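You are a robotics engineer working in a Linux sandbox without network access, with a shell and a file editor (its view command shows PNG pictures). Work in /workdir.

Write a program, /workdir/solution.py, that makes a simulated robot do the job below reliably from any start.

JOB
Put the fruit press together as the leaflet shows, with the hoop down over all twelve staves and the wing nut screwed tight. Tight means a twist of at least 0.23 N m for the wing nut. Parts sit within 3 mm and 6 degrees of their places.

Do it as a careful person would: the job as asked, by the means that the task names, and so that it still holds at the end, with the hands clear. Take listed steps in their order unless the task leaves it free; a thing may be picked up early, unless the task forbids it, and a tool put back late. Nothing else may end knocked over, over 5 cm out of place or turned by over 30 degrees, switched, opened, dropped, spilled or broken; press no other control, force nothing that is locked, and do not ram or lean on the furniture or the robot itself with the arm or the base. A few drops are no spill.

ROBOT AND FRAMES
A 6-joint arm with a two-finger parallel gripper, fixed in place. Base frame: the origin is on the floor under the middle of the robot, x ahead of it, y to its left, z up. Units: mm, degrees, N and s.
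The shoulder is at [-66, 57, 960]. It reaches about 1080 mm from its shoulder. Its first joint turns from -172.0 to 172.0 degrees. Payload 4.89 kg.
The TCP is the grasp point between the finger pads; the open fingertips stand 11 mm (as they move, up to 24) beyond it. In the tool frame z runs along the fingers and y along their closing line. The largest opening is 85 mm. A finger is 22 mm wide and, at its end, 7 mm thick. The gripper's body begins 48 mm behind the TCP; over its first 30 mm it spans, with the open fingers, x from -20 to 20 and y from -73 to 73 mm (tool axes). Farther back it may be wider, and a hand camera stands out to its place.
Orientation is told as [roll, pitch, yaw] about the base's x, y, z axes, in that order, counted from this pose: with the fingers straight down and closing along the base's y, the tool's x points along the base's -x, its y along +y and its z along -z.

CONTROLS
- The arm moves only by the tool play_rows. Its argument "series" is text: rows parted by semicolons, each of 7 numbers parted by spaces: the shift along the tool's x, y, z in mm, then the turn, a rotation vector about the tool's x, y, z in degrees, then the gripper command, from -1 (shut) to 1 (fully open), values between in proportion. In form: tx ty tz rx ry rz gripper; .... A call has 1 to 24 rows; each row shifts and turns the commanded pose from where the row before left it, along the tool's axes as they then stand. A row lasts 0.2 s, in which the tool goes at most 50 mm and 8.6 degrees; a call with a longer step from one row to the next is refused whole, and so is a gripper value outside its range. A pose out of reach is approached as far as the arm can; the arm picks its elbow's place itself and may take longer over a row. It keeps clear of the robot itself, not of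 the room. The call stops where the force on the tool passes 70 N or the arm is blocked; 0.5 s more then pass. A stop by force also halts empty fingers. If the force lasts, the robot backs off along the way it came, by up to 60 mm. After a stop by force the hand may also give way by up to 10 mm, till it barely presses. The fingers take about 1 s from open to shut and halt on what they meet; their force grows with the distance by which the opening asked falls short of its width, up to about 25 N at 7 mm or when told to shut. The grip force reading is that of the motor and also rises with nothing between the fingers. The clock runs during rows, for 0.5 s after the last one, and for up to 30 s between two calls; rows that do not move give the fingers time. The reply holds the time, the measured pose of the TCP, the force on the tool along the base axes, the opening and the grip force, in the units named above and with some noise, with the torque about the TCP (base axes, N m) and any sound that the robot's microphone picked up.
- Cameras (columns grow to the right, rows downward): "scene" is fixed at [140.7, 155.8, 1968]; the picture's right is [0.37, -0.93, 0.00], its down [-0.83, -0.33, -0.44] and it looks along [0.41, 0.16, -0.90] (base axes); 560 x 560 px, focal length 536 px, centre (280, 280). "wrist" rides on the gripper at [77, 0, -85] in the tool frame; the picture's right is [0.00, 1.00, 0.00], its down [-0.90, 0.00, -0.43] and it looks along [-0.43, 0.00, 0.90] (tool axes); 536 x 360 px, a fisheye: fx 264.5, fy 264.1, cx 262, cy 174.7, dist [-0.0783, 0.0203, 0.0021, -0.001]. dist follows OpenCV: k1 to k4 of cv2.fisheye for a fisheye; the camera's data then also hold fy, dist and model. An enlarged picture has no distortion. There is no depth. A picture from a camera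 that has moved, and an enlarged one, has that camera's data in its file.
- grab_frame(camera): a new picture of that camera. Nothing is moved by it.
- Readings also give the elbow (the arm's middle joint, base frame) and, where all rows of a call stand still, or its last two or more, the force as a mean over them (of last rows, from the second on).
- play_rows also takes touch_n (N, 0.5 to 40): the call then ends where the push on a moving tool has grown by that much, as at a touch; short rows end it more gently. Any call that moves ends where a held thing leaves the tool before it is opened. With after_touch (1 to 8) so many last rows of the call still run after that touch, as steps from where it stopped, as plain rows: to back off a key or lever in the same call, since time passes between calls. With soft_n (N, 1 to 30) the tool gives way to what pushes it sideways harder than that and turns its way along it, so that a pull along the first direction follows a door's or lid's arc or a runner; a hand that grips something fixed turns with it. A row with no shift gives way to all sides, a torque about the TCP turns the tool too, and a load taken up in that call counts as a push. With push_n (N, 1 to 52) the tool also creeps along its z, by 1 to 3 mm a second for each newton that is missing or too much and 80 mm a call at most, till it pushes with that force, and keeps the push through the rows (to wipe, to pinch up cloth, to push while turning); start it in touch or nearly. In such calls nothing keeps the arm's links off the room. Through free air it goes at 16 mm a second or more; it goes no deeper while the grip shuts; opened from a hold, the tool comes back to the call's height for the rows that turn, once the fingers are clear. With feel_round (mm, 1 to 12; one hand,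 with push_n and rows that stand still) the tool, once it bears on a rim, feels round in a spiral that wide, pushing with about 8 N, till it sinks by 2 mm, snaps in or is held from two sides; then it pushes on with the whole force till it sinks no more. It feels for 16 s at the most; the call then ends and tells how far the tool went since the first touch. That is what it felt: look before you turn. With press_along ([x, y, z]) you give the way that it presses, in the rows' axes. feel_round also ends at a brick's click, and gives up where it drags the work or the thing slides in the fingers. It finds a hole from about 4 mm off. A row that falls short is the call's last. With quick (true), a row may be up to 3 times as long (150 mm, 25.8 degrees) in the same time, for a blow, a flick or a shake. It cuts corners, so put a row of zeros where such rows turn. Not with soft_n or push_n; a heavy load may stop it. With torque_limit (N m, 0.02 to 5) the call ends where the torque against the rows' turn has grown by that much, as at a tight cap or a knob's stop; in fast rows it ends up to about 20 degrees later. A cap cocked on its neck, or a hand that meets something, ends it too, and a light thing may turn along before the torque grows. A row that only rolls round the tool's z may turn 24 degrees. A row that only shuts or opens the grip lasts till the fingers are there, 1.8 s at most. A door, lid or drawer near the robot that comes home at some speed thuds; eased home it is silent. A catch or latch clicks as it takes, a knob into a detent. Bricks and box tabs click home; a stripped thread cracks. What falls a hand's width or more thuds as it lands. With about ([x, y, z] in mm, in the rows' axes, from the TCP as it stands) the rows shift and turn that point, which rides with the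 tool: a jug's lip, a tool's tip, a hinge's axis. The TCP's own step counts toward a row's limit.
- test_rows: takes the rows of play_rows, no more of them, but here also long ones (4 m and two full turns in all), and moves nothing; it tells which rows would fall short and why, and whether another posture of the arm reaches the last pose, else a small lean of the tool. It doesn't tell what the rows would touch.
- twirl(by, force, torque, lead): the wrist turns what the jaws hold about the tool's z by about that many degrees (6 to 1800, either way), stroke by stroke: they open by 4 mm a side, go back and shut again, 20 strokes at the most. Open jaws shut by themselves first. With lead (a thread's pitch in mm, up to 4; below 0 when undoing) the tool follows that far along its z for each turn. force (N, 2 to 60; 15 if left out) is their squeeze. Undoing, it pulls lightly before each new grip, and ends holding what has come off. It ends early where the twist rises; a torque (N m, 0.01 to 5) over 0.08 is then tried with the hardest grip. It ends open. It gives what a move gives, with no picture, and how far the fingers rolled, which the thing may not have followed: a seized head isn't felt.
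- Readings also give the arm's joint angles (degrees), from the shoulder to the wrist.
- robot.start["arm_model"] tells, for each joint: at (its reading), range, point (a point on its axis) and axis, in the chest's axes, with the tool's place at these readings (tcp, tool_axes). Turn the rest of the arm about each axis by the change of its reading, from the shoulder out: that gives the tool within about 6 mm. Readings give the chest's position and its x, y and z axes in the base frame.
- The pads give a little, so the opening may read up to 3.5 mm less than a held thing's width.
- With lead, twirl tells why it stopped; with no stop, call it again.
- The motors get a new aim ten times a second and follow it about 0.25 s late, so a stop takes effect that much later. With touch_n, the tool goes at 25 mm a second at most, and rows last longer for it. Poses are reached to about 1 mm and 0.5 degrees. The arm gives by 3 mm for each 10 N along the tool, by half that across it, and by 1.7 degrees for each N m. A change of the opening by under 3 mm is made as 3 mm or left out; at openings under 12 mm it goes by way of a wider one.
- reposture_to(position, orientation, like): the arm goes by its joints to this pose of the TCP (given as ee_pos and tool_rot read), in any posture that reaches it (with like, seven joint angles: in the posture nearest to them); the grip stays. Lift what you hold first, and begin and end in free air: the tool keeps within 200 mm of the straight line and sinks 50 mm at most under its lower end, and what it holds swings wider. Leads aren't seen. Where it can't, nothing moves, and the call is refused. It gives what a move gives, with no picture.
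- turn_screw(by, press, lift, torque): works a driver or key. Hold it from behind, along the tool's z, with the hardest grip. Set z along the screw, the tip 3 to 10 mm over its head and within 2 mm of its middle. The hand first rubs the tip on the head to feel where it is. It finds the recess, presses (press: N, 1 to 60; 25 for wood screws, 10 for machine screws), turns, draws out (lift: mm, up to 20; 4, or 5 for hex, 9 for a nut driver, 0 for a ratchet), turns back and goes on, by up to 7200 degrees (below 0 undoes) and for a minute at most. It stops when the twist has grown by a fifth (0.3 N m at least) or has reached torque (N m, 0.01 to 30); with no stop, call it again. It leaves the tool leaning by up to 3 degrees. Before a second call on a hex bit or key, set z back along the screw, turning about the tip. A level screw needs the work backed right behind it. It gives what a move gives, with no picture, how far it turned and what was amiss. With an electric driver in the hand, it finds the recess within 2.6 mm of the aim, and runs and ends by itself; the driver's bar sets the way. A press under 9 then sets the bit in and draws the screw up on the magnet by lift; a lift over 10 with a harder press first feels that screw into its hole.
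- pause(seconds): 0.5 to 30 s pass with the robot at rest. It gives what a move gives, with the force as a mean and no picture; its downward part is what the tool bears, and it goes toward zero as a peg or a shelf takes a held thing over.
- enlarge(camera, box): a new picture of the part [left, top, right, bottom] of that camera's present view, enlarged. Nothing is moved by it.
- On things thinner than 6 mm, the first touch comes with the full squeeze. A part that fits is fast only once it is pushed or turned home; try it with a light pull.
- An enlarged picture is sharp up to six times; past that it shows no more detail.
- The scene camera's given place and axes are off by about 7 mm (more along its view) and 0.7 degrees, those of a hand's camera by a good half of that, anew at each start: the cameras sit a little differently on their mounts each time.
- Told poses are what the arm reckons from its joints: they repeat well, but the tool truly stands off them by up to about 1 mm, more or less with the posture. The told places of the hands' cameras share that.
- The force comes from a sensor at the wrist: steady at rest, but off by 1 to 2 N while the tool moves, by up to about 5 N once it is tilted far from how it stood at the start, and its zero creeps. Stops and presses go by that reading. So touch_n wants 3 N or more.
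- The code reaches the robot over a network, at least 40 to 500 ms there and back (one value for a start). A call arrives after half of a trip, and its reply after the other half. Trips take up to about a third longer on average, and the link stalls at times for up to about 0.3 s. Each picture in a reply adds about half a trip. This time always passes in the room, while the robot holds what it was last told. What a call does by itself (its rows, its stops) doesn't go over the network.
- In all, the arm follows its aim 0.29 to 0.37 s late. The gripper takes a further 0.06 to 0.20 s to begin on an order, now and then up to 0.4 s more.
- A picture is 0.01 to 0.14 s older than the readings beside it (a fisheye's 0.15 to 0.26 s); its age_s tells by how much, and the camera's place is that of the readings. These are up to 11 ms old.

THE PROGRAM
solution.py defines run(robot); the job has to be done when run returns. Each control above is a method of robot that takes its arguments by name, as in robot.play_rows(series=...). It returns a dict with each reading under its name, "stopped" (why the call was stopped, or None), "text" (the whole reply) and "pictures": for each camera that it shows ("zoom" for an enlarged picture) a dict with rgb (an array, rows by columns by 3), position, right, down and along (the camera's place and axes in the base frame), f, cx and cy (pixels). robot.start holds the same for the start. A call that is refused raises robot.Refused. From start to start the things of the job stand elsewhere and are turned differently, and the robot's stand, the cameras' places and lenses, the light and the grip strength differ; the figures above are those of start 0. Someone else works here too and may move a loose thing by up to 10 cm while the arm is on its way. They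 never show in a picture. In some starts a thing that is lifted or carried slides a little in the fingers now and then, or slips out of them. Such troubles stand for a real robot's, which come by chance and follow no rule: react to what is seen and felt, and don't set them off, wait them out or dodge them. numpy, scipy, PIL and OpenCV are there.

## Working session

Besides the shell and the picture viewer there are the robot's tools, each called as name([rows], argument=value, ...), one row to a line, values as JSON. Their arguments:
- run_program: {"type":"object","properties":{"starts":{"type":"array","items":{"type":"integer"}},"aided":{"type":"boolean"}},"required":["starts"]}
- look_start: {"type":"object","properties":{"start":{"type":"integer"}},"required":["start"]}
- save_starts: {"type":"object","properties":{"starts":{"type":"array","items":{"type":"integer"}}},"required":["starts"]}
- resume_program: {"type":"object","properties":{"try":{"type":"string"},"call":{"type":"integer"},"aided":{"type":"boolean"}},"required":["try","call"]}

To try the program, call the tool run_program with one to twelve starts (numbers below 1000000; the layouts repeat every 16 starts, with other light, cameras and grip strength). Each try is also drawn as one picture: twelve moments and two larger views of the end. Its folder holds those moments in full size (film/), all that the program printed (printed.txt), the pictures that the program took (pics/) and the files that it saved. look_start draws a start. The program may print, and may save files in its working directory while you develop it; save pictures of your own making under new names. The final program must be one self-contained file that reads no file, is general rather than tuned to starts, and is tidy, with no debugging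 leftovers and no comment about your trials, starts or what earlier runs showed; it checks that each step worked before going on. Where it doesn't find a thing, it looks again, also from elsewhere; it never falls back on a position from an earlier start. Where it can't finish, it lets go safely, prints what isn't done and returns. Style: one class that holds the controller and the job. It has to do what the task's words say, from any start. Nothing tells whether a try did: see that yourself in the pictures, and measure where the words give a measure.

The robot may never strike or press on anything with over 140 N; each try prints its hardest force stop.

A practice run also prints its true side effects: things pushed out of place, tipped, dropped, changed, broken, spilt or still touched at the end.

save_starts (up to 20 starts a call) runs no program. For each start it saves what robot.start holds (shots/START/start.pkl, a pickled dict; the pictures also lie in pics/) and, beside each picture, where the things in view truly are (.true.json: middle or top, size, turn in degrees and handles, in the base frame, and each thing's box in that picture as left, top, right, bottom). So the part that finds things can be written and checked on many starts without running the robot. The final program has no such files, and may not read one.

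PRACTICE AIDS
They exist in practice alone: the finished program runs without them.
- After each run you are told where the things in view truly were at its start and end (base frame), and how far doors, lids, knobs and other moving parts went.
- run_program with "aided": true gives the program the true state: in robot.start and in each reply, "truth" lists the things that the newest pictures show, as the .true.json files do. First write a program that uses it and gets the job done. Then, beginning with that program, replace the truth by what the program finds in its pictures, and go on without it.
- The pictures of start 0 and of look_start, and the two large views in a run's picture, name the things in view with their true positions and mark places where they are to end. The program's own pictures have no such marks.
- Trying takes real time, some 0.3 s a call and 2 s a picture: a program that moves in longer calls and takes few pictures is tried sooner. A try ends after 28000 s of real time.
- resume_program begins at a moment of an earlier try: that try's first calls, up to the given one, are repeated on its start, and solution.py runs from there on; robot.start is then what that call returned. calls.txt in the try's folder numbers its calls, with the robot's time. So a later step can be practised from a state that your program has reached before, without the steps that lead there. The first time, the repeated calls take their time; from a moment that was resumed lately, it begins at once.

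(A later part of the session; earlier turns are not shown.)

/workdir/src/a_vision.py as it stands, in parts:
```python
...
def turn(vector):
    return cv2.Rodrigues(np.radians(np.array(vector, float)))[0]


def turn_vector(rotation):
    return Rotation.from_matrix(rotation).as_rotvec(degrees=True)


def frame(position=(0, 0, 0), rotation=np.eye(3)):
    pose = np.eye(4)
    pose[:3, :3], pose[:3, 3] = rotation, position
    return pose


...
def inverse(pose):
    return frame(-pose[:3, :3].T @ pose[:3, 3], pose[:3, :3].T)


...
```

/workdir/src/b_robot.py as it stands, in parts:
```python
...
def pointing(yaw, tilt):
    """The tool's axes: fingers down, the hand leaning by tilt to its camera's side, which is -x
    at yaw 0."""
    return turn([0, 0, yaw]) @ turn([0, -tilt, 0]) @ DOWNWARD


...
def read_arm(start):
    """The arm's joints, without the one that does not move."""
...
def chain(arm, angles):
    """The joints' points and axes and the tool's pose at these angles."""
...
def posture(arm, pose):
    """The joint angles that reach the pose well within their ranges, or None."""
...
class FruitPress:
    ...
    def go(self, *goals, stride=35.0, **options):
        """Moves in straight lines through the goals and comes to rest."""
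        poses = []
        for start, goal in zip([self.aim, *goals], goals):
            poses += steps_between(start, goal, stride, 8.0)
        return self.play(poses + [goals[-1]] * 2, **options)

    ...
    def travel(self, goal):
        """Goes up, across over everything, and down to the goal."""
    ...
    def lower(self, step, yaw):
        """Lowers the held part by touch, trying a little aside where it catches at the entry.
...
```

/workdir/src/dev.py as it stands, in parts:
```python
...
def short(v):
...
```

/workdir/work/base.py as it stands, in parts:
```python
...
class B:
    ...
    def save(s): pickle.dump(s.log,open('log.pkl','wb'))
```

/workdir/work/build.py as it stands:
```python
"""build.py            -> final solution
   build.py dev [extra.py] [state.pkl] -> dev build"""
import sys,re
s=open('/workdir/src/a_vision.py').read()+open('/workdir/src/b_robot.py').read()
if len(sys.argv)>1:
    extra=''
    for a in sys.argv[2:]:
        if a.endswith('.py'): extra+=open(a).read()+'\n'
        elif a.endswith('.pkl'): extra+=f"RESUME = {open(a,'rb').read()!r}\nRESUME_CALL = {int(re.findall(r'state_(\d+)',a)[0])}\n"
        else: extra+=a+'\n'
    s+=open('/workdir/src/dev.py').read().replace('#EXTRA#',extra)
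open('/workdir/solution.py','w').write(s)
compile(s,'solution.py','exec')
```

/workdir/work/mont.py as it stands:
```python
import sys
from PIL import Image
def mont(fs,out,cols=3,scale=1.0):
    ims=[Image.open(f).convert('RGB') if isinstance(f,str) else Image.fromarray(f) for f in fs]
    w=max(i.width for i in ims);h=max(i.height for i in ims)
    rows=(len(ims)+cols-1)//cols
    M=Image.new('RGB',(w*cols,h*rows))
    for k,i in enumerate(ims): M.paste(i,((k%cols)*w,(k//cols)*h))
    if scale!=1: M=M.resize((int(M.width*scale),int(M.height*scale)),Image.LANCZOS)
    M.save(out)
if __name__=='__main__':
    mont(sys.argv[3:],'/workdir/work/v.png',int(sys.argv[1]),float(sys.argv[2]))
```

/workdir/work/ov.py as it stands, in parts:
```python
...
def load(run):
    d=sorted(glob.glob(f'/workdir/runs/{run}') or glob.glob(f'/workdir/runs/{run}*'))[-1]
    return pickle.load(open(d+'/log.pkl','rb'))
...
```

run_program(starts=[6,9,5,15])

```text
start 6: the program ran to its end; ended at 103 s after 38 calls; force stops 0; side effects: none; picture: runs/018_start6/film.png
truly, at the start (base frame, mm): fruit press pan middle [572.0, 354.0, 1008.0], turned -176.0 degrees; beech stave middle [465.0, 712.0, 962.0], turned -90.0 degrees; beech stave middle [465.0, 655.0, 962.0], turned -90.0 degrees; beech stave middle [465.0, 598.0, 962.0], turned -90.0 degrees; beech stave middle [525.0, 712.0, 962.0], turned -90.0 degrees; beech stave middle [525.0, 655.0, 962.0], turned -90.0 degrees; beech stave middle [525.0, 598.0, 962.0], turned -90.0 degrees; beech stave middle [585.0, 712.0, 962.0], turned -90.0 degrees; beech stave middle [585.0, 655.0, 962.0], turned -90.0 degrees; beech stave middle [585.0, 598.0, 962.0], turned -90.0 degrees; beech stave middle [645.0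, 712.0, 962.0], turned -90.0 degrees; beech stave middle [645.0, 655.0, 962.0], turned -90.0 degrees; beech stave middle [645.0, 598.0, 962.0], turned -90.0 degrees; strainer disc middle [434.0, 128.0, 919.0], turned -88.0 degrees; pressing ram middle [421.0, -26.0, 955.0], turned 11.0 degrees; basket hoop middle [623.0, 29.0, 924.0], turned -90.0 degrees
truly, at the end (base frame, mm): fruit press pan middle [572.0, 354.0, 1008.0], turned -176.0 degrees; beech stave middle [465.0, 712.0, 962.0], turned -90.0 degrees; beech stave middle [465.0, 655.0, 962.0], turned -90.0 degrees; beech stave middle [465.0, 598.0, 962.0], turned -90.0 degrees; beech stave middle [525.0, 712.0, 962.0], turned -90.0 degrees; beech stave middle [525.0, 655.0, 962.0], turned -90.0 degrees; beech stave middle [525.0, 598.0, 962.0], turned -90.0 degrees; beech stave middle [585.0, 712.0, 962.0], turned -90.0 degrees; beech stave middle [585.0, 655.0, 962.0], turned -90.0 degrees; beech stave middle [585.0, 598.0, 962.0], turned -90.0 degrees; beech stave middle [645.0, 712.0, 962.0], turned -90.0 degrees; beech stave middle [645.0, 655.0, 962.0], turned -90.0 degrees; beech stave middle [645.0, 598.0, 962.0], turned -90.0 degrees; strainer disc middle [434.0, 128.0, 919.0], turned -88.0 degrees; pressing ram middle [421.0, -26.0, 955.0], turned 11.0 degrees; basket hoop middle [623.0, 29.0, 924.0], turned -90.0 degrees
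897.3],110) = [0.61,<573.2,342.9,898.8 y3.2 l0.0>]
    #8 spot_pan(view3,[573.2 342.9 898.8],110) = [0.73,<573.2,343.5,897.5 y3.2 l0.0>]
    #10 spot_pan(view4,[573.2 343.5 897.5],110) = [0.79,<571.9,342.1,895.9 y3.2 l0.0>]
    #12 spot_pan(view5,[571.9 342.1 895.9],110) = [0.68,<571.9,343.1,897.2 y3.3 l0.0>]
  #12 calibrate(<572.0,342.2,897.7 y3.2 l0.0>) = True  pan<572.5,342.7,900.3 y93.5 l0.0> mount[1.2, 0.14, -2.83, -0.19, -0.21, -0.46]
#12 find_pan() = None
#26 t51 real63 > take_stock([view6,view7,view8,view9,view10,view11,..],{'strainer': None, 'ram': None, 'stave': None, 'hoop': None,)
#26 take_stock([view6,view7,view8,view9,view10,view11,..],{'strainer': None, 'ram': None, 'stave': None, 'hoop': None,) = None
  loose block<576.9,167.1,909.9 y-0.0 l0.0>s0.72 hoop<622.7,29.1,910.0 y-0.0 l0.0>s0.71 block<664.8,167.1,910.0 y-0.0 l0.0>s0.71 stave<464.9,597.6,910.0 y89.5 l0.0>s0.68 ram<420.9,-26.0,909.9 y-0.0 l0.0>s0.65 stave<464.9,654.4,910.3 y89.4 l0.0>s0.63 strainer<433.9,128.1,910.1 y-0.0 l0.0>s0.62 stave<524.8,597.6,909.9 y90.1 l0.0>s0.61 stave<524.5,711.0,910.0 y89.9 l0.0>s0.61 nut<634.6,527.7,910.6 y0.0 l0.0>s0.61 stave<584.9,597.6,910.1 y90.7 l0.0>s0.58 stave<464.8,711.2,910.1 y89.8 l0.0>s0.57 washer<401.0,538.1,909.0 y-0.2 l25.3>s0.57 stave<644.4,597.3,909.9 y90.3 l0.0>s0.57 stave<524.7,654.4,910.1 y90.1 l0.0>s0.56 stave<584.7,654.4,910.0 y90.0 l0.0>s0.55 stave<644.5,654.3,909.9 y90.6 l0.0>s0.55 stave<644.5,711.1,910.2 y90.0 l0.0>s0.54 stave<584.4,711.0,910.0 y90.3 l0.0>s0.52 block<601.9,790.3,900.3 y-0.0 l0.0>s0.44
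  #28 track_pan(view13) = True  pan<572.1,342.9,900.0 y93.5 l0.0> s[0.89]
#28 review(nut<634.4,527.7,910.3 y-0.1 l0.0>s0.61) = view13
#28 best_grip(nut<634.4,527.7,910.3 y-0.1 l0.0>s0.61,ns) = [0,0]
   ROOM 5.6 <634.4,527.7,938.2 y-0.1 l0.0>
refit nut <634.4,527.7,910.3 y-0.1 l0.0> -> <634.6,527.9,910.3 y-0.3 l0.0> s0.70 near 0.83 view14
#32 review(washer<398.0,537.4,910.3 y-0.2 l0.0>s0.57) = view15
#32 best_grip(washer<398.0,537.4,910.3 y-0.2 l0.0>s0.57,ns) = [45,0]
   ROOM 47.8 <398.0,537.4,934.5 y44.8 l0.0>
refit washer <398.0,537.4,910.3 y-0.2 l0.0> -> <400.4,538.9,907.6 y0.2 l22.9> s0.64 near 0.83 view16
#36 review(block<601.5,790.5,900.3 y-0.0 l0.0>s0.44) = view17
#36 best_grip(block<601.5,790.5,900.3 y-0.0 l0.0>s0.44,ns) = [90,28]
   ROOM 16.2 <601.5,787.9,925.5 y90.0 l28.0>
refit block <601.5,790.5,900.3 y-0.0 l0.0> -> <601.6,790.4,900.5 y-0.0 l0.0> s0.78 near 0.90 view18
END real 236.5410132408142 sim 102.8 calls 38 pics 19

start 9: the program ran to its end; ended at 106 s after 38 calls; force stops 0; side effects: none; picture: runs/018_start9/film.png
truly, at the start (base frame, mm): fruit press pan middle [546.0, 300.0, 1008.0], turned -90.0 degrees; beech stave middle [458.0, 663.0, 962.0], turned -90.0 degrees; beech stave middle [458.0, 606.0, 962.0], turned -90.0 degrees; beech stave middle [459.0, 549.0, 962.0], turned -90.0 degrees; beech stave middle [518.0, 663.0, 962.0], turned -90.0 degrees; beech stave middle [518.0, 606.0, 962.0], turned -90.0 degrees; beech stave middle [519.0, 549.0, 962.0], turned -90.0 degrees; beech stave middle [578.0, 664.0, 962.0], turned -90.0 degrees; beech stave middle [578.0, 607.0, 962.0], turned -90.0 degrees; beech stave middle [579.0, 550.0, 962.0], turned -90.0 degrees; beech stave middle [638.0, 664.0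, 962.0], turned -90.0 degrees; beech stave middle [638.0, 607.0, 962.0], turned -90.0 degrees; beech stave middle [639.0, 550.0, 962.0], turned -90.0 degrees; strainer disc middle [464.0, 94.0, 919.0], turned -90.0 degrees; pressing ram middle [425.0, -63.0, 955.0], turned 78.0 degrees; basket hoop middle [621.0, -19.0, 924.0], turned -90.0 degrees
truly, at the end (base frame, mm): fruit press pan middle [546.0, 300.0, 1008.0], turned -90.0 degrees; beech stave middle [458.0, 663.0, 962.0], turned -90.0 degrees; beech stave middle [458.0, 606.0, 962.0], turned -90.0 degrees; beech stave middle [459.0, 549.0, 962.0], turned -90.0 degrees; beech stave middle [518.0, 663.0, 962.0], turned -90.0 degrees; beech stave middle [518.0, 606.0, 962.0], turned -90.0 degrees; beech stave middle [519.0, 549.0, 962.0], turned -90.0 degrees; beech stave middle [578.0, 664.0, 962.0], turned -90.0 degrees; beech stave middle [578.0, 607.0, 962.0], turned -90.0 degrees; beech stave middle [579.0, 550.0, 962.0], turned -90.0 degrees; beech stave middle [638.0, 664.0, 962.0], turned -90.0 degrees; beech stave middle [638.0, 607.0, 962.0], turned -90.0 degrees; beech stave middle [639.0, 550.0, 962.0], turned -90.0 degrees; strainer disc middle [464.0, 94.0, 919.0], turned -90.0 degrees; pressing ram middle [425.0, -63.0, 955.0], turned 78.0 degrees; basket hoop middle [621.0, -19.0, 924.0], turned -90.0 degrees
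[0.67,<557.1,302.5,896.2 y0.4 l0.0>]
    #8 spot_pan(view3,[557.1 302.5 896.2],110) = [0.76,<557.7,303.4,895.8 y0.3 l0.0>]
    #10 spot_pan(view4,[557.7 303.4 895.8],110) = [0.77,<555.4,302.3,894.3 y0.3 l0.0>]
    #12 spot_pan(view5,[555.4 302.3 894.3],110) = [0.71,<554.2,301.1,895.5 y0.4 l0.0>]
  #12 calibrate(<555.6,302.3,895.6 y0.4 l0.0>) = True  pan<556.6,300.1,899.0 y-179.6 l0.0> mount[-1.17, 1.31, -3.73, 0.13, -0.21, -0.11]
#12 find_pan() = None
#26 t54 real62 > take_stock([view6,view7,view8,view9,view10,view11,..],{'strainer': None, 'ram': None, 'stave': None, 'hoop': None,)
#26 take_stock([view6,view7,view8,view9,view10,view11,..],{'strainer': None, 'ram': None, 'stave': None, 'hoop': None,) = None
  loose hoop<620.0,-19.4,908.6 y-0.0 l0.0>s0.69 washer<609.0,447.6,908.9 y-0.0 l0.0>s0.69 block<573.3,118.2,908.8 y-0.0 l0.0>s0.68 nut<741.3,576.5,899.0 y90.0 l0.0>s0.67 block<661.2,118.9,909.2 y-0.0 l0.0>s0.66 stave<638.4,550.0,908.3 y90.8 l0.0>s0.63 stave<458.5,548.1,909.0 y89.1 l0.0>s0.62 strainer<463.6,93.4,909.1 y-0.0 l0.0>s0.62 ram<424.6,-62.8,908.7 y-0.0 l0.0>s0.62 stave<578.3,549.7,908.5 y90.6 l0.0>s0.60 block<391.7,544.3,906.3 y0.0 l19.3>s0.59 stave<518.3,549.3,908.4 y90.0 l0.0>s0.58 stave<517.6,662.9,908.8 y89.8 l0.0>s0.58 stave<577.2,663.1,908.7 y90.0 l0.0>s0.57 stave<577.7,606.4,908.7 y90.0 l0.0>s0.57 stave<458.2,605.7,908.9 y89.3 l0.0>s0.57 stave<637.8,606.9,908.3 y90.9 l0.0>s0.53 stave<517.8,606.1,908.6 y89.8 l0.0>s0.52 stave<637.1,663.4,908.6 y89.7 l0.0>s0.48 stave<457.7,662.5,908.9 y89.7 l0.0>s0.48
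  #28 track_pan(view13) = True  pan<556.7,300.1,898.6 y-179.5 l0.0> s[0.79]
#28 review(washer<608.8,447.4,909.0 y-0.0 l0.0>s0.69) = view13
#28 best_grip(washer<608.8,447.4,909.0 y-0.0 l0.0>s0.69,ns) = [300,25]
   ROOM 18.5 <604.0,455.7,935.7 y-60.0 l25.0>
refit washer <608.8,447.4,909.0 y-0.0 l0.0> -> <609.2,447.9,909.2 y-0.0 l0.0> s0.78 near 0.86 view14
#32 review(nut<741.8,577.0,898.9 y89.9 l0.0>s0.67) = view15
#32 best_grip(nut<741.8,577.0,898.9 y89.9 l0.0>s0.67,ns) = [0,15]
   ROOM -32.2 <741.8,570.8,928.8 y89.9 l15.0>
refit nut <741.8,577.0,898.9 y89.9 l0.0> -> <741.7,576.9,898.8 y89.9 l0.0> s0.72 near 0.76 view16
#36 review(block<391.3,544.7,906.6 y0.3 l18.3>s0.59) = view17
#36 best_grip(block<391.3,544.7,906.6 y0.3 l18.3>s0.59,ns) = [45,28]
   ROOM 20.4 <381.8,542.4,929.9 y43.7 l43.2>
refit block <391.3,544.7,906.6 y0.3 l18.3> -> <391.3,544.6,907.2 y0.1 l18.3> s0.73 near 0.92 view18
END real 230.48943662643433 sim 105.8 calls 38 pics 19

start 5: the program ran to its end; ended at 110 s after 38 calls; force stops 0; side effects: none; picture: runs/018_start5/film.png
truly, at the start (base frame, mm): fruit press pan middle [395.0, 246.0, 1008.0], turned -92.0 degrees; beech stave middle [311.0, 609.0, 962.0], turned -90.0 degrees; beech stave middle [312.0, 552.0, 962.0], turned -90.0 degrees; beech stave middle [312.0, 495.0, 962.0], turned -89.0 degrees; beech stave middle [371.0, 609.0, 962.0], turned -90.0 degrees; beech stave middle [372.0, 552.0, 962.0], turned -89.0 degrees; beech stave middle [372.0, 495.0, 962.0], turned -89.0 degrees; beech stave middle [431.0, 610.0, 962.0], turned -89.0 degrees; beech stave middle [432.0, 553.0, 962.0], turned -89.0 degrees; beech stave middle [432.0, 496.0, 962.0], turned -89.0 degrees; beech stave middle [491.0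, 610.0, 962.0], turned -89.0 degrees; beech stave middle [492.0, 553.0, 962.0], turned -89.0 degrees; beech stave middle [492.0, 496.0, 962.0], turned -89.0 degrees; strainer disc middle [318.0, 40.0, 919.0], turned -89.0 degrees; pressing ram middle [296.0, -147.0, 955.0], turned 116.0 degrees; basket hoop middle [475.0, -73.0, 924.0], turned -89.0 degrees
truly, at the end (base frame, mm): fruit press pan middle [395.0, 246.0, 1008.0], turned -92.0 degrees; beech stave middle [311.0, 609.0, 962.0], turned -90.0 degrees; beech stave middle [312.0, 552.0, 962.0], turned -90.0 degrees; beech stave middle [312.0, 495.0, 962.0], turned -89.0 degrees; beech stave middle [371.0, 609.0, 962.0], turned -90.0 degrees; beech stave middle [372.0, 552.0, 962.0], turned -89.0 degrees; beech stave middle [372.0, 495.0, 962.0], turned -89.0 degrees; beech stave middle [431.0, 610.0, 962.0], turned -89.0 degrees; beech stave middle [432.0, 553.0, 962.0], turned -89.0 degrees; beech stave middle [432.0, 496.0, 962.0], turned -89.0 degrees; beech stave middle [491.0, 610.0, 962.0], turned -89.0 degrees; beech stave middle [492.0, 553.0, 962.0], turned -89.0 degrees; beech stave middle [492.0, 496.0, 962.0], turned -89.0 degrees; strainer disc middle [318.0, 40.0, 919.0], turned -89.0 degrees; pressing ram middle [296.0, -147.0, 955.0], turned 116.0 degrees; basket hoop middle [475.0, -73.0, 924.0], turned -89.0 degrees
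e  pan<404.9,244.7,898.6 y177.9 l0.0> mount[-1.61, 2.32, 0.26, 0.03, -0.08, 0.33]
#12 find_pan() = None
      #13 play_rows stopped=stopped in row 21: the arm was blocked; the commanded pose is now the measured one {'mean force': [-0.96, -0.3, 1.65], 'the upper arm leant on something, up to 29 N': '', 'stops so far': 1}
#13 t36 play n22 ok=False <406.0,-199.7,1197.5 y-29.0 l12.5> err[ 2.   6.2 -0.9][-0.2  0.5  2. ] F[ 0.5 -0.1  0.1] M[0.02 0.07 0.01] w85.1
#26 t55 real62 > take_stock([view6,view7,view8,view9,view10,view11,..],{'strainer': None, 'ram': None, 'stave': None, 'hoop': None,)
#26 take_stock([view6,view7,view8,view9,view10,view11,..],{'strainer': None, 'ram': None, 'stave': None, 'hoop': None,) = None
  loose hoop<474.4,-74.0,908.7 y-0.0 l0.0>s0.70 washer<268.6,444.2,908.0 y-0.0 l0.0>s0.69 block<457.9,411.8,908.4 y-0.0 l0.0>s0.68 block<427.5,63.6,908.7 y-0.0 l0.0>s0.68 stave<492.1,495.2,908.1 y90.1 l0.0>s0.66 nut<518.0,687.9,898.5 y53.9 l0.0>s0.65 block<515.6,64.2,908.8 y-0.0 l0.0>s0.65 stave<432.2,494.8,907.8 y90.3 l0.0>s0.64 ram<295.3,-147.4,908.8 y-0.0 l0.0>s0.62 stave<431.2,608.9,908.3 y90.0 l0.0>s0.62 stave<372.1,494.3,908.5 y90.4 l0.0>s0.62 stave<311.1,607.7,908.5 y89.9 l0.0>s0.61 stave<311.7,550.6,908.6 y89.8 l0.0>s0.60 stave<431.6,551.9,908.2 y90.2 l0.0>s0.60 stave<491.0,609.2,908.0 y90.2 l0.0>s0.59 stave<312.0,493.8,908.2 y89.6 l0.0>s0.59 strainer<317.8,38.7,909.0 y-0.0 l0.0>s0.57 stave<491.8,552.3,908.0 y90.3 l0.0>s0.57 stave<371.5,551.7,908.5 y90.6 l0.0>s0.55 stave<371.1,608.6,908.5 y90.5 l0.0>s0.46
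#28 review(washer<268.5,444.1,908.7 y-0.0 l0.0>s0.69) = view13
#28 best_grip(washer<268.5,444.1,908.7 y-0.0 l0.0>s0.69,ns) = [45,0]
   ROOM 31.9 <268.5,444.1,932.8 y45.0 l0.0>
refit washer <268.5,444.1,908.7 y-0.0 l0.0> -> <268.7,444.4,909.0 y-0.0 l0.0> s0.82 near 0.91 view14
  #32 track_pan(view15) = True  pan<404.8,244.9,898.2 y178.0 l0.0> s[0.79]
#32 review(block<457.5,412.0,908.7 y-0.0 l0.0>s0.68) = view15
#32 best_grip(block<457.5,412.0,908.7 y-0.0 l0.0>s0.68,ns) = [285,28]
   ROOM 20.9 <456.8,414.4,933.8 y-75.0 l28.0>
refit block <457.5,412.0,908.7 y-0.0 l0.0> -> <457.6,412.1,909.0 y-0.0 l0.0> s0.82 near 0.97 view16
#36 review(nut<517.3,687.6,898.6 y54.3 l0.0>s0.65) = view17
#36 best_grip(nut<517.3,687.6,898.6 y54.3 l0.0>s0.65,ns) = [0,15]
   ROOM 11.1 <513.7,682.6,928.5 y54.3 l15.0>
refit nut <517.3,687.6,898.6 y54.3 l0.0> -> <517.2,687.4,898.8 y54.3 l0.0> s0.76 near 0.82 view18
END real 229.37093830108643 sim 109.0 calls 38 pics 19

start 15: the program ran to its end; ended at 95 s after 34 calls; force stops 0; side effects: none; picture: runs/018_start15/film.png
truly, at the start (base frame, mm): fruit press pan middle [464.0, 215.0, 1008.0], turned -90.0 degrees; beech stave middle [358.0, 557.0, 962.0], turned -89.0 degrees; beech stave middle [359.0, 500.0, 962.0], turned -89.0 degrees; beech stave middle [360.0, 443.0, 962.0], turned -89.0 degrees; beech stave middle [418.0, 558.0, 962.0], turned -89.0 degrees; beech stave middle [419.0, 501.0, 962.0], turned -89.0 degrees; beech stave middle [420.0, 444.0, 962.0], turned -89.0 degrees; beech stave middle [478.0, 559.0, 962.0], turned -89.0 degrees; beech stave middle [479.0, 502.0, 962.0], turned -89.0 degrees; beech stave middle [480.0, 445.0, 962.0], turned -89.0 degrees; beech stave middle [538.0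, 560.0, 962.0], turned -89.0 degrees; beech stave middle [539.0, 503.0, 962.0], turned -89.0 degrees; beech stave middle [540.0, 446.0, 962.0], turned -89.0 degrees; strainer disc middle [368.0, -12.0, 919.0], turned -89.0 degrees; pressing ram middle [337.0, -178.0, 955.0], turned -112.0 degrees; basket hoop middle [525.0, -124.0, 924.0], turned -89.0 degrees
truly, at the end (base frame, mm): fruit press pan middle [464.0, 215.0, 1008.0], turned -90.0 degrees; beech stave middle [358.0, 557.0, 962.0], turned -89.0 degrees; beech stave middle [359.0, 500.0, 962.0], turned -89.0 degrees; beech stave middle [360.0, 443.0, 962.0], turned -89.0 degrees; beech stave middle [418.0, 558.0, 962.0], turned -89.0 degrees; beech stave middle [419.0, 501.0, 962.0], turned -89.0 degrees; beech stave middle [420.0, 444.0, 962.0], turned -89.0 degrees; beech stave middle [478.0, 559.0, 962.0], turned -89.0 degrees; beech stave middle [479.0, 502.0, 962.0], turned -89.0 degrees; beech stave middle [480.0, 445.0, 962.0], turned -89.0 degrees; beech stave middle [538.0, 560.0, 962.0], turned -89.0 degrees; beech stave middle [539.0, 503.0, 962.0], turned -89.0 degrees; beech stave middle [540.0, 446.0, 962.0], turned -89.0 degrees; strainer disc middle [368.0, -12.0, 919.0], turned -89.0 degrees; pressing ram middle [337.0, -178.0, 955.0], turned -112.0 degrees; basket hoop middle [525.0, -124.0, 924.0], turned -89.0 degrees
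,220) = [0.68,<470.1,215.6,900.1 y0.3 l0.0>]
    #4 spot_pan(view1,[470.1 215.6 900.1],110) = [0.72,<475.6,221.6,900.2 y0.3 l0.0>]
    #6 spot_pan(view2,[475.6 221.6 900.2],110) = [0.59,<470.7,217.4,900.7 y0.3 l0.0>]
    #8 spot_pan(view3,[470.7 217.4 900.7],110) = [0.62,<470.3,217.0,898.6 y0.3 l0.0>]
    #10 spot_pan(view4,[470.3 217.  898.6],110) = [0.70,<470.1,214.2,900.3 y0.2 l0.0>]
    #12 spot_pan(view5,[470.1 214.2 900.3],110) = [0.54,<473.8,209.5,899.3 y0.5 l0.0>]
  #12 calibrate(<470.1,215.6,900.1 y0.3 l0.0>) = True  pan<476.5,215.2,899.5 y-179.8 l0.0> mount[-3.52, 3.81, 2.27, -0.17, -0.03, 0.08]
#12 find_pan() = None
#26 t51 real60 > take_stock([view6,view7,view8,view9,view10,view11,..],{'strainer': None, 'ram': None, 'stave': None, 'hoop': None,)
#26 take_stock([view6,view7,view8,view9,view10,view11,..],{'strainer': None, 'ram': None, 'stave': None, 'hoop': None,) = None
  loose hoop<526.5,-124.2,908.6 y-0.0 l0.0>s0.63 block<488.0,3.9,909.0 y-0.0 l0.0>s0.59 stave<480.5,502.6,909.3 y91.2 l0.0>s0.59 stave<359.7,558.0,909.4 y90.4 l0.0>s0.58 stave<481.2,445.5,909.2 y91.4 l0.0>s0.57 washer<306.1,294.9,898.7 y-0.0 l0.0>s0.57 block<566.8,14.6,908.7 y-0.0 l0.0>s0.57 ram<338.2,-178.5,909.1 y-0.0 l0.0>s0.57 stave<541.5,446.2,909.2 y91.3 l0.0>s0.56 stave<479.9,559.5,909.2 y90.5 l0.0>s0.55 stave<361.4,444.0,909.2 y89.9 l0.0>s0.54 stave<540.7,503.3,909.2 y91.1 l0.0>s0.54 block<378.9,632.3,899.3 y-0.0 l0.0>s0.53 stave<539.8,560.0,909.1 y89.7 l0.0>s0.53 stave<360.7,500.9,909.3 y89.7 l0.0>s0.52 strainer<369.1,-11.7,909.2 y-0.0 l0.0>s0.51 stave<420.3,558.2,899.6 y90.4 l0.0>s0.47 stave<421.3,444.9,909.5 y92.2 l0.0>s0.44 stave<420.4,502.0,909.4 y91.9 l0.0>s0.44
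  #28 track_pan(view13) = True  pan<476.2,215.5,899.5 y179.9 l0.0> s[0.67]
#28 review(washer<305.8,295.3,899.6 y-0.0 l0.0>s0.57) = view13
#28 best_grip(washer<305.8,295.3,899.6 y-0.0 l0.0>s0.57,ns) = [30,0]
   ROOM 25.4 <305.8,295.3,923.7 y30.0 l0.0>
#29 t87 play n10 ok=False <272.3,292.1,1161.8 y25.9 l4.1> err[23.7  7.2 -0.5][ 1.8 -7.8 15.6] F[0.4 0.3 0.4] M[-0.03 0.09 -0.01] w85.1
refit washer <305.8,295.3,899.6 y-0.0 l0.0> -> <306.0,295.1,900.0 y-0.0 l0.0> s0.79 near 0.90 view14
#32 review(block<378.4,632.4,899.5 y-0.0 l0.0>s0.53) = view15
#32 best_grip(block<378.4,632.4,899.5 y-0.0 l0.0>s0.53,ns) = [270,28]
   ROOM 19.6 <378.4,634.9,924.7 y-90.0 l28.0>
refit block <378.4,632.4,899.5 y-0.0 l0.0> -> <378.7,632.5,900.0 y-0.0 l0.0> s0.70 near 0.90 view16
END real 227.4719362258911 sim 95.0 calls 34 pics 17
```

View /workdir/runs/018_start5/film.png

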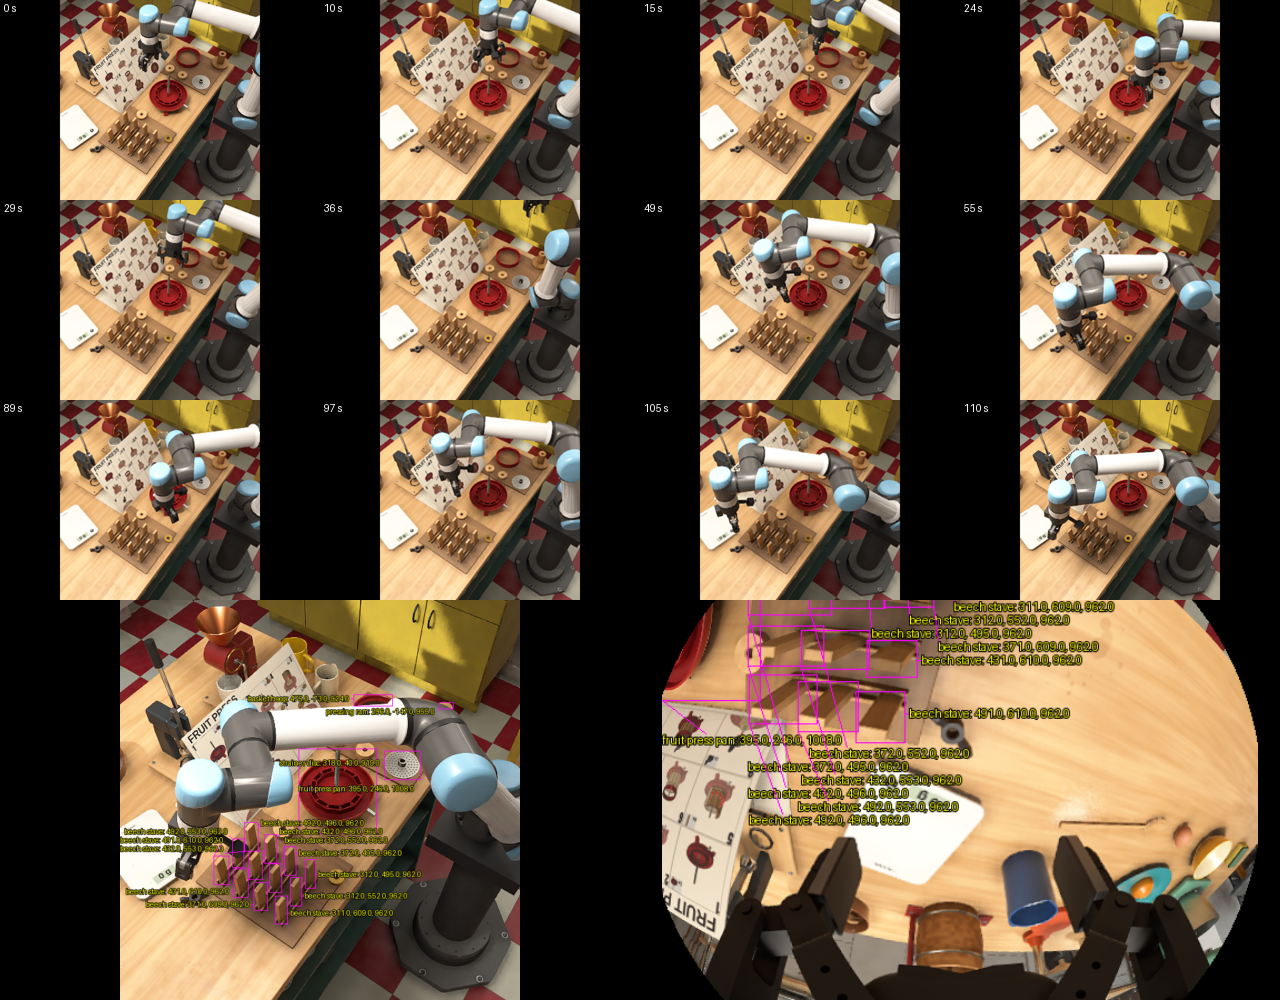

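```bash
cd /workdir && ls runs/018_start5/film; sed -n 10,16p runs/018_start5/calls.txt; python - <<'E'
import pickle,numpy as np
st=pickle.load(open('shots/5/start.pkl','rb'))
for k,v in st.items():
    if k not in('pictures','text'): print(k,v)
E
```

```text
00_0s.png
01_10s.png
02_15s.png
03_24s.png
04_29s.png
05_36s.png
06_49s.png
07_55s.png
08_89s.png
09_97s.png
10_105s.png
11_110s.png
10 24.4 s enlarge
11 29.1 s play_rows
12 29.4 s enlarge
13 35.7 s play_rows
14 36.0 s enlarge
15 39.0 s play_rows
16 39.3 s enlarge
stopped None
time 0.0
ee_pos [478.4, 291.8, 1194.1]
tool_rot [0.0, 0.0, 0.0]
force [0.0, 0.0, 0.0]
moment [0.0, 0.0, 0.0]
gripper_width 85.1
gripper_force 0.0
joint angles [19.6, 0.5, 0.0, 82.0, 82.5, 90.0, 19.6]
elbow [61.0, 8.1, 1385.0]
chest position [-0.1, -0.1, 960.0]
chest axes [[1.0, 0.0, 0.0], [0.0, 1.0, 0.0], [0.0, 0.0, 1.0]]
arm_model {'at': [19.64, 0.46, 0.0, 82.04, 82.49, 89.99, 19.64], 'range': [[-170.0, 170.0], [-95.0, 112.0], [0.0, 0.0], [2.0, 164.0], [-66.0, 273.0], [-170.0, 170.0], [-175.0, 175.0]], 'point': [[60.0, 0.0, 0.0], [13.6, 130.0, 0.0], [13.6, 130.0, 0.0], [60.9, 7.7, 425.0], [426.9, 138.4, 476.1], [384.2, 258.0, 476.1], [478.4, 291.6, 376.1]], 'axis': [[0.0, 0.0, 1.0], [-0.3362, 0.9418, 0.0], [0.0, 0.0, 0.0], [-0.3362, 0.9418, 0.0], [0.3362, -0.9418, 0.0], [-0.9418, -0.3362, 0.0002], [-0.0002, 0.0, -1.0]], 'slides': [False, False, False, False, False, False, False], 'tcp': [478.3, 291.6, 234.1], 'tool_axes': [[-1.0, -0.0001, 0.0002], [-0.0001, 1.0, 0.0], [-0.0002, 0.0, -1.0]]}
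```

```bash
cd /workdir && python - <<'E'
from PIL import Image
a=Image.open('runs/018_start5/film/05_36s.png'); print(a.size)
b=Image.open('runs/018_start5/film/04_29s.png')
w,h=a.size
M=Image.new('RGB',(1600,1000))
M.paste(a.crop((w*0.5,h*0.1,w,h*.725)).resize((800,1000),Image.LANCZOS),(0,0)); M.paste(b.crop((w*0.5,h*0.1,w,h*.725)).resize((800,1000),Image.LANCZOS),(800,0)); M.save('work/v.png')
E
python - <<'E'
import pickle,json,glob
for n in range(16):
    t=json.load(open(glob.glob(f'/workdir/shots/{n}/pics/*scene*.true.json')[0]))
    if n==0: print(str(t)[:600])
    st=pickle.load(open(f'/workdir/shots/{n}/start.pkl','rb'))
    things=t if isinstance(t,list) else t.get('things',t)
    print(n,st['joint angles'][0],[(x.get('name','')[:8],[round(v) for v in x.get('middle',[0,0])[:2]]) for x in things if 'stave' not in x.get('name','')])
E
```

```text
(640, 400)
{'time_s': 0.0, 'things': [{'name': 'fruit press pan', 'centre': [609.0, 256.0, 1008.0], 'size': [204.0, 230.0, 217.0], 'yaw': -96.0, 'tilt': 0, 'foot_top_z': [900.0, 1117.0], 'box': [274, 240, 371, 336]}, {'name': 'beech stave', 'centre': [515.0, 612.0, 962.0], 'size': [26.0, 10.0, 105.0], 'yaw': -90.0, 'tilt': 0, 'foot_top_z': [910.0, 1015.0], 'box': [135, 251, 158, 279]}, {'name': 'beech stave', 'centre': [515.0, 555.0, 962.0], 'size': [26.0, 10.0, 105.0], 'yaw': -90.0, 'tilt': 0, 'foot_top_z': [910.0, 1015.0], 'box': [160, 260, 182, 288]}, {'name': 'beech stave', 'centre': [515.0, 498.0, 9
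0 65.6 [('fruit pr', [0, 0]), ('strainer', [0, 0]), ('pressing', [0, 0]), ('basket h', [0, 0])]
1 14.1 [('fruit pr', [0, 0]), ('strainer', [0, 0]), ('pressing', [0, 0]), ('basket h', [0, 0])]
2 9.5 [('fruit pr', [0, 0]), ('strainer', [0, 0]), ('pressing', [0, 0]), ('basket h', [0, 0])]
3 -21.3 [('fruit pr', [0, 0]), ('strainer', [0, 0]), ('pressing', [0, 0]), ('basket h', [0, 0])]
4 -24.5 [('fruit pr', [0, 0]), ('strainer', [0, 0]), ('pressing', [0, 0]), ('basket h', [0, 0])]
5 19.6 [('fruit pr', [0, 0]), ('strainer', [0, 0]), ('pressing', [0, 0]), ('basket h', [0, 0])]
6 -20.2 [('fruit pr', [0, 0]), ('strainer', [0, 0]), ('pressing', [0, 0]), ('basket h', [0, 0])]
7 46.2 [('fruit pr', [0, 0]), ('strainer', [0, 0]), ('pressing', [0, 0]), ('basket h', [0, 0])]
8 -13.8 [('fruit pr', [0, 0]), ('strainer', [0, 0]), ('pressing', [0, 0]), ('basket h', [0, 0])]
9 64.6 [('fruit pr', [0, 0]), ('strainer', [0, 0]), ('pressing', [0, 0]), ('basket h', [0, 0])]
10 53.2 [('fruit pr', [0, 0]), ('strainer', [0, 0]), ('pressing', [0, 0]), ('basket h', [0, 0])]
11 18.1 [('fruit pr', [0, 0]), ('strainer', [0, 0]), ('pressing', [0, 0]), ('basket h', [0, 0])]
12 -12.0 [('fruit pr', [0, 0]), ('strainer', [0, 0]), ('pressing', [0, 0]), ('basket h', [0, 0])]
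13 60.6 [('fruit pr', [0, 0]), ('strainer', [0, 0]), ('pressing', [0, 0]), ('basket h', [0, 0])]
14 -14.9 [('fruit pr', [0, 0]), ('strainer', [0, 0]), ('pressing', [0, 0]), ('basket h', [0, 0])]
15 53.1 [('fruit pr', [0, 0]), ('strainer', [0, 0]), ('pressing', [0, 0]), ('basket h', [0, 0])]
```

View /workdir/work/v.png

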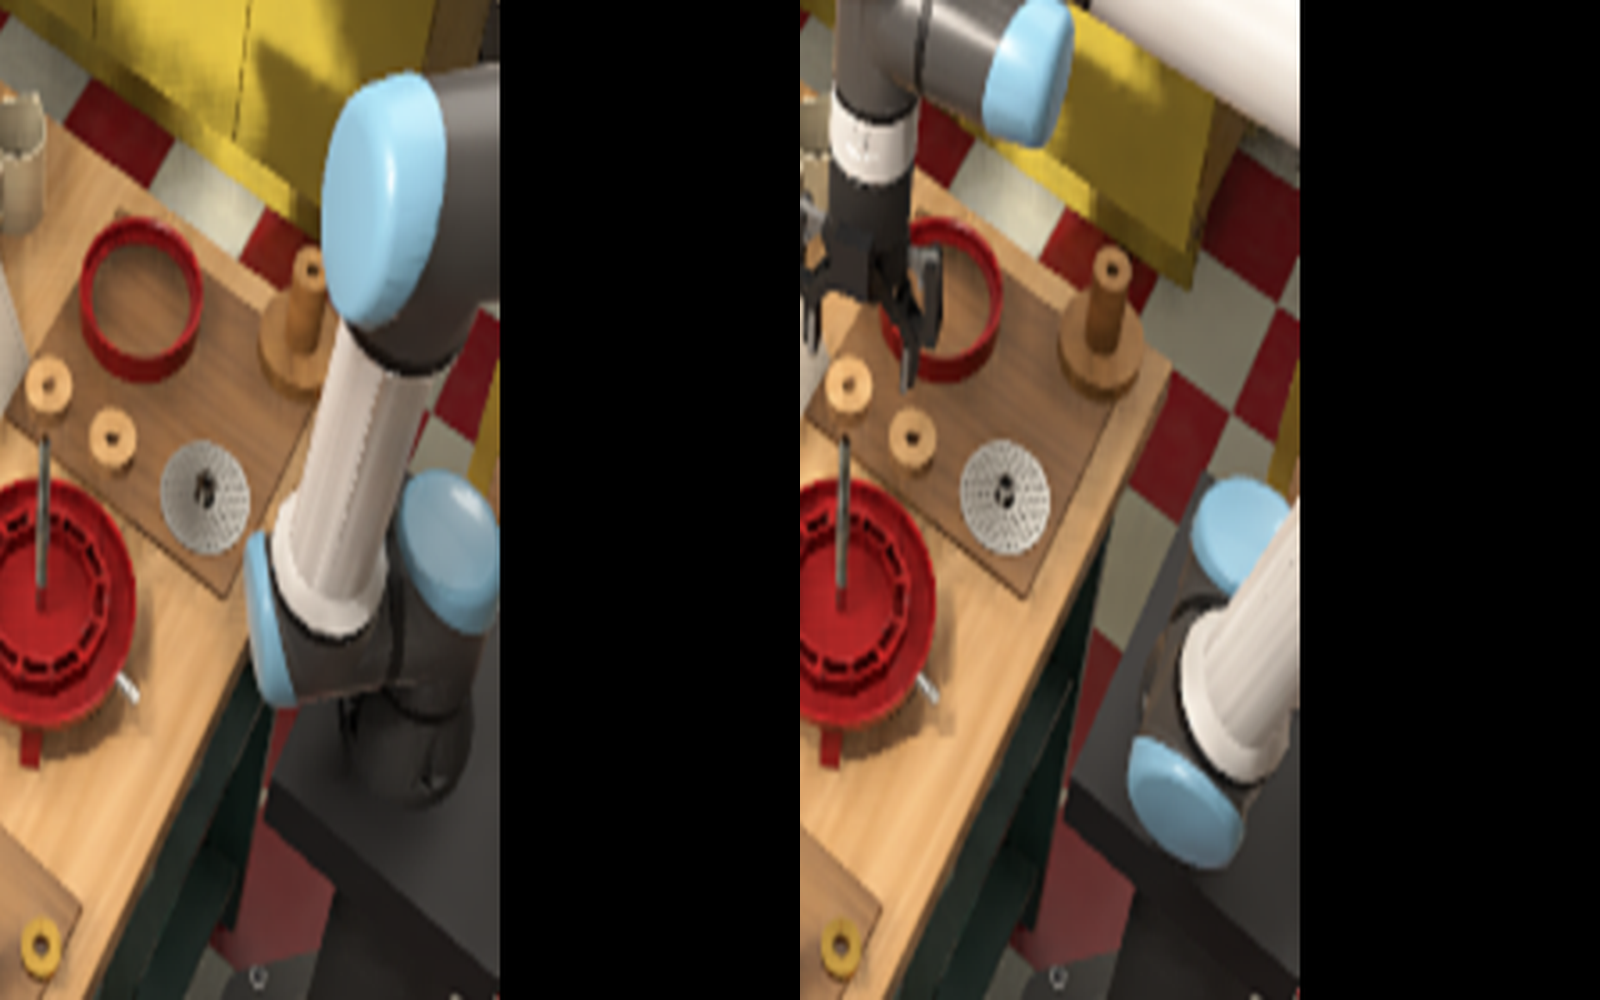

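```bash
cd /workdir/work && cat > t15.py <<'E'
from ov import *
import json
for n in range(16):
    t=json.load(open(glob.glob(f'/workdir/shots/{n}/pics/*scene*.true.json')[0]))['things']
    sx=min(x['centre'][0] for x in t if 'stave' in x['name']); sy=min(x['centre'][1] for x in t if 'stave' in x['name'])
    print(n,'rack',sx,sy,[(x['name'].split()[-1],x['centre'][:2]) for x in t if 'stave' not in x['name']])
st=pickle.load(open('/workdir/shots/15/start.pkl','rb')); arm=read_arm(st)
for p,y,t in (((248.6,284.9,1162),10,12),((272.3,292.1,1161.8),25.9,4.1),((406,-199.7,1197.5),-29,-12.5)):
    a=posture(arm,frame(p,pointing(y,t))); print(a); print(chain(arm,a)[0])
E
python t15.py; grep -n "" ../runs/018_start15/calls.txt | sed -n 27,31p; ls ../runs/018_start15/film
```

```text
0 rack 515.0 498.0 [('pan', [609.0, 256.0]), ('disc', [478.0, 55.0]), ('ram', [517.0, -93.0]), ('hoop', [673.0, -71.0])]
1 rack 515.0 498.0 [('pan', [570.0, 238.0]), ('disc', [517.0, 43.0]), ('ram', [526.0, -102.0]), ('hoop', [673.0, -71.0])]
2 rack 415.0 598.0 [('pan', [505.0, 350.0]), ('disc', [390.0, 145.0]), ('ram', [375.0, -8.0]), ('hoop', [573.0, 29.0])]
3 rack 365.0 598.0 [('pan', [455.0, 350.0]), ('disc', [343.0, 162.0]), ('ram', [338.0, -25.0]), ('hoop', [523.0, 29.0])]
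4 rack 415.0 548.0 [('pan', [494.0, 303.0]), ('disc', [400.0, 111.0]), ('ram', [384.0, -47.0]), ('hoop', [573.0, -21.0])]
5 rack 311.0 495.0 [('pan', [395.0, 246.0]), ('disc', [318.0, 40.0]), ('ram', [296.0, -147.0]), ('hoop', [475.0, -73.0])]
6 rack 465.0 598.0 [('pan', [572.0, 354.0]), ('disc', [434.0, 128.0]), ('ram', [421.0, -26.0]), ('hoop', [623.0, 29.0])]
7 rack 315.0 448.0 [('pan', [417.0, 181.0]), ('disc', [315.0, -24.0]), ('ram', [316.0, -166.0]), ('hoop', [473.0, -121.0])]
8 rack 465.0 548.0 [('pan', [549.0, 296.0]), ('disc', [467.0, 93.0]), ('ram', [437.0, -73.0]), ('hoop', [623.0, -21.0])]
9 rack 458.0 549.0 [('pan', [546.0, 300.0]), ('disc', [464.0, 94.0]), ('ram', [425.0, -63.0]), ('hoop', [621.0, -19.0])]
10 rack 365.0 498.0 [('pan', [400.0, 232.0]), ('disc', [367.0, 43.0]), ('ram', [367.0, -93.0]), ('hoop', [523.0, -71.0])]
11 rack 415.0 598.0 [('pan', [514.0, 338.0]), ('disc', [390.0, 135.0]), ('ram', [419.0, -19.0]), ('hoop', [573.0, 29.0])]
12 rack 465.0 498.0 [('pan', [520.0, 257.0]), ('disc', [422.0, 52.0]), ('ram', [440.0, -128.0]), ('hoop', [623.0, -71.0])]
13 rack 315.0 448.0 [('pan', [374.0, 210.0]), ('disc', [297.0, 11.0]), ('ram', [290.0, -142.0]), ('hoop', [473.0, -121.0])]
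14 rack 402.0 437.0 [('pan', [498.0, 187.0]), ('disc', [398.0, -25.0]), ('ram', [429.0, -204.0]), ('hoop', [574.0, -129.0])]
15 rack 358.0 443.0 [('pan', [464.0, 215.0]), ('disc', [368.0, -12.0]), ('ram', [337.0, -178.0]), ('hoop', [525.0, -124.0])]
[ 37.6 -29.4 112.1  93.4  95.6  27.1]
[[  59.9    0.1  959.9]
 [ -24.4  109.3  959.9]
 [-109.4 -121.6 1330.4]
 [ 198.6  115.9 1379.6]
 [ 121.   216.4 1379.6]
 [ 219.4  280.  1300.3]]
[ 32.5 -23.6 106.8  87.2  90.5   6.6]
[[  59.9    0.1  959.9]
 [ -14.4  116.4  959.9]
 [ -87.6  -85.6 1349.3]
 [ 240.6  123.6 1396.1]
 [ 172.3  230.7 1396.1]
 [ 262.8  287.5 1303.5]]
[-47.1  -6.9  86.3  67.4  93.9 -17.7]
[[  59.9    0.1  959.9]
 [ 161.    94.   959.9]
 [  30.1   42.6 1381.8]
 [ 292.2 -239.8 1454.4]
 [ 385.2 -153.4 1454.4]
 [ 432.9 -214.6 1336.2]]
27:27 84.9 s play_rows
28:28 85.0 s enlarge
29:29 87.4 s play_rows
30:30 87.5 s enlarge
31:31 91.7 s play_rows
00_0s.png
01_11s.png
02_19s.png
03_28s.png
04_34s.png
05_40s.png
06_40s.png
07_46s.png
08_51s.png
09_85s.png
10_92s.png
11_95s.png
```

```bash
cd /workdir && cat > work/x_test.py <<'E'
def MAIN(d):
    base = frame([420, 300, 1200], pointing(20, 0)); d.travel(base)
    def test(*goals):
        rows = []; at = d.aim
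        for g in goals:
            c = inverse(at) @ g; at = g
            rows.append(' '.join(f'{v:.3f}' for v in [*c[:3, 3], *turn_vector(c[:3, :3]), 1]))
        r = d.robot.test_rows(series='; '.join(rows))
        return r
    r = test(frame([248.6, 284.9, 1162], pointing(10, 12))); print({k: v for k, v in r.items() if k != 'pictures'})
    for z in (1162, 940):
      for tilt in (-13, 0, 25, 40):
        for yaw in (-45, 0, 45, 150):
            out = ''
            for r in (400, 350, 300, 250, 200):
                p = frame(np.array([60, 0, 0]) + turn([0, 0, 30]) @ [r, 0, z], pointing(30 + yaw, tilt))
                t = test(frame([420, 300, z], p[:3, :3]), p)['text']
                a = posture(d.arm, p)
                if 'short' in t and 'no row' not in t.lower(): out = f"r{r} {a} {t[:260]}"; break
            print(z, tilt, yaw, out)
    g = frame([248.6, 284.9, 1162], pointing(10, 12))
    d.go(g); print(short(d.tool), d.robot.last['text'])
E
python work/build.py dev work/x_test.py
```

```text
(no output)
```

run_program(starts=[15])

```text
start 15: the program ran to its end; ended at 17 s after 139 calls; force stops 0; side effects: none; picture: runs/019_start15/film.png
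truly, at the start (base frame, mm): fruit press pan middle [464.0, 215.0, 1008.0], turned -90.0 degrees; beech stave middle [358.0, 557.0, 962.0], turned -89.0 degrees; beech stave middle [359.0, 500.0, 962.0], turned -89.0 degrees; beech stave middle [360.0, 443.0, 962.0], turned -89.0 degrees; beech stave middle [418.0, 558.0, 962.0], turned -89.0 degrees; beech stave middle [419.0, 501.0, 962.0], turned -89.0 degrees; beech stave middle [420.0, 444.0, 962.0], turned -89.0 degrees; beech stave middle [478.0, 559.0, 962.0], turned -89.0 degrees; beech stave middle [479.0, 502.0, 962.0], turned -89.0 degrees; beech stave middle [480.0, 445.0, 962.0], turned -89.0 degrees; beech stave middle [538.0, 560.0, 962.0], turned -89.0 degrees; beech stave middle [539.0, 503.0, 962.0], turned -89.0 degrees; beech stave middle [540.0, 446.0, 962.0], turned -89.0 degrees; strainer disc middle [368.0, -12.0, 919.0], turned -89.0 degrees; pressing ram middle [337.0, -178.0, 955.0], turned -112.0 degrees; basket hoop middle [525.0, -124.0, 924.0], turned -89.0 degrees
truly, at the end (base frame, mm): fruit press pan middle [464.0, 215.0, 1008.0], turned -90.0 degrees; beech stave middle [358.0, 557.0, 962.0], turned -89.0 degrees; beech stave middle [359.0, 500.0, 962.0], turned -89.0 degrees; beech stave middle [360.0, 443.0, 962.0], turned -89.0 degrees; beech stave middle [418.0, 558.0, 962.0], turned -89.0 degrees; beech stave middle [419.0, 501.0, 962.0], turned -89.0 degrees; beech stave middle [420.0, 444.0, 962.0], turned -89.0 degrees; beech stave middle [478.0, 559.0, 962.0], turned -89.0 degrees; beech stave middle [479.0, 502.0, 962.0], turned -89.0 degrees; beech stave middle [480.0, 445.0, 962.0], turned -89.0 degrees; beech stave middle [538.0, 560.0, 962.0], turned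 -89.0 degrees; beech stave middle [539.0, 503.0, 962.0], turned -89.0 degrees; beech stave middle [540.0, 446.0, 962.0], turned -89.0 degrees; strainer disc middle [368.0, -12.0, 919.0], turned -89.0 degrees; pressing ram middle [337.0, -178.0, 955.0], turned -112.0 degrees; basket hoop middle [525.0, -124.0, 924.0], turned -89.0 degrees
es; no clear posture reaches the last pose from here; it does with the tool turned by [-14.0, 4.0, -4.0] degrees about the base axes)
940 25 45 r250 [ -36.5  -56.1  149.1   83.4   66.8 -113.5] would fall short: row 2 (row 2: the arm would meet the robot's body; short by 23.0 mm and 0.0 degrees; no clear posture reaches the last pose from here; it does with the tool turned by [-14.0, 4.0, 0.0] degrees about the base axes)
940 25 150 r300 None would fall short: row 2 (row 2: joint 6 at its end (1 is at the shoulder); short by 13.0 mm and 1.0 degrees; no clear posture reaches the last pose from here; it does with the tool turned by [14.0, 0.0, -6.0] degrees about the base axes)
940 40 -45 r300 None would fall short: row 2 (row 2: the arm would meet the robot's body; short by 13.0 mm and 0.0 degrees; no clear posture reaches the last pose from here; it does with the tool turned by [-11.0, 3.0, -10.0] degrees about the base axes)
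940 40 0 r350 None would fall short: row 2 (row 2: the arm would meet the robot's body; short by 46.0 mm and 0.0 degrees; no clear posture reaches the last pose from here; it does with the tool turned by [-12.0, 5.0, -7.0] degrees about the base axes)
940 40 45 r250 [ -57.   -58.4  149.6   61.9   61.4 -139.6] would fall short: row 2 (row 2: the arm would meet the robot's body; short by 47.0 mm and 0.0 degrees; no clear posture reaches the last pose from here; it does with the tool turned by [-29.0, 8.0, 0.0] degrees about the base axes)
940 40 150 r300 None would fall short: row 2 (row 2: joint 6 at its end (1 is at the shoulder); short by 24.0 mm and 1.0 degrees; no clear posture reaches the last pose from here; it does with the tool turned by [11.0, 0.0, -10.0] degrees about the base axes)
#139 t17 play n8 ok=False <290.2,287.8,1171.1 y12.5 l9.2> err[41.6  2.9  9.1][ 0.4 -2.8  2.5] F[0.5 0.2 0.4] M[-0.02 0.10 0.00] w85.1
<290.2,287.8,1171.1 y12.5 l9.2> time: 17.1
ee_pos: [290.2, 287.8, 1171.1]
tool_rot: [-0.1, -9.2, 12.5]
force: [0.5, 0.2, 0.4]
moment: [-0.02, 0.1, 0.0]
gripper_width: 85.1
gripper_force: 0.0
joint angles: [32.3, -24.4, 0.0, 107.4, 91.6, 93.2, 19.5]
elbow: [-91.9, -87.9, 1347.1]
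out of reach, approached as far as the arm can: row 5 (row 5: the arm would meet the robot's body; short by 13.0 mm and 1.0 degrees)
joints allow a turn about the tool's z of: [150.0, -190.0]
chest position: [-0.1, 0.1, 959.9]
chest axes: [[1.0, 0.0, 0.0], [0.0, 1.0, 0.0], [0.0, 0.0, 1.0]]
END real 19.743584394454956 sim 17.1 calls 139 pics 0
```

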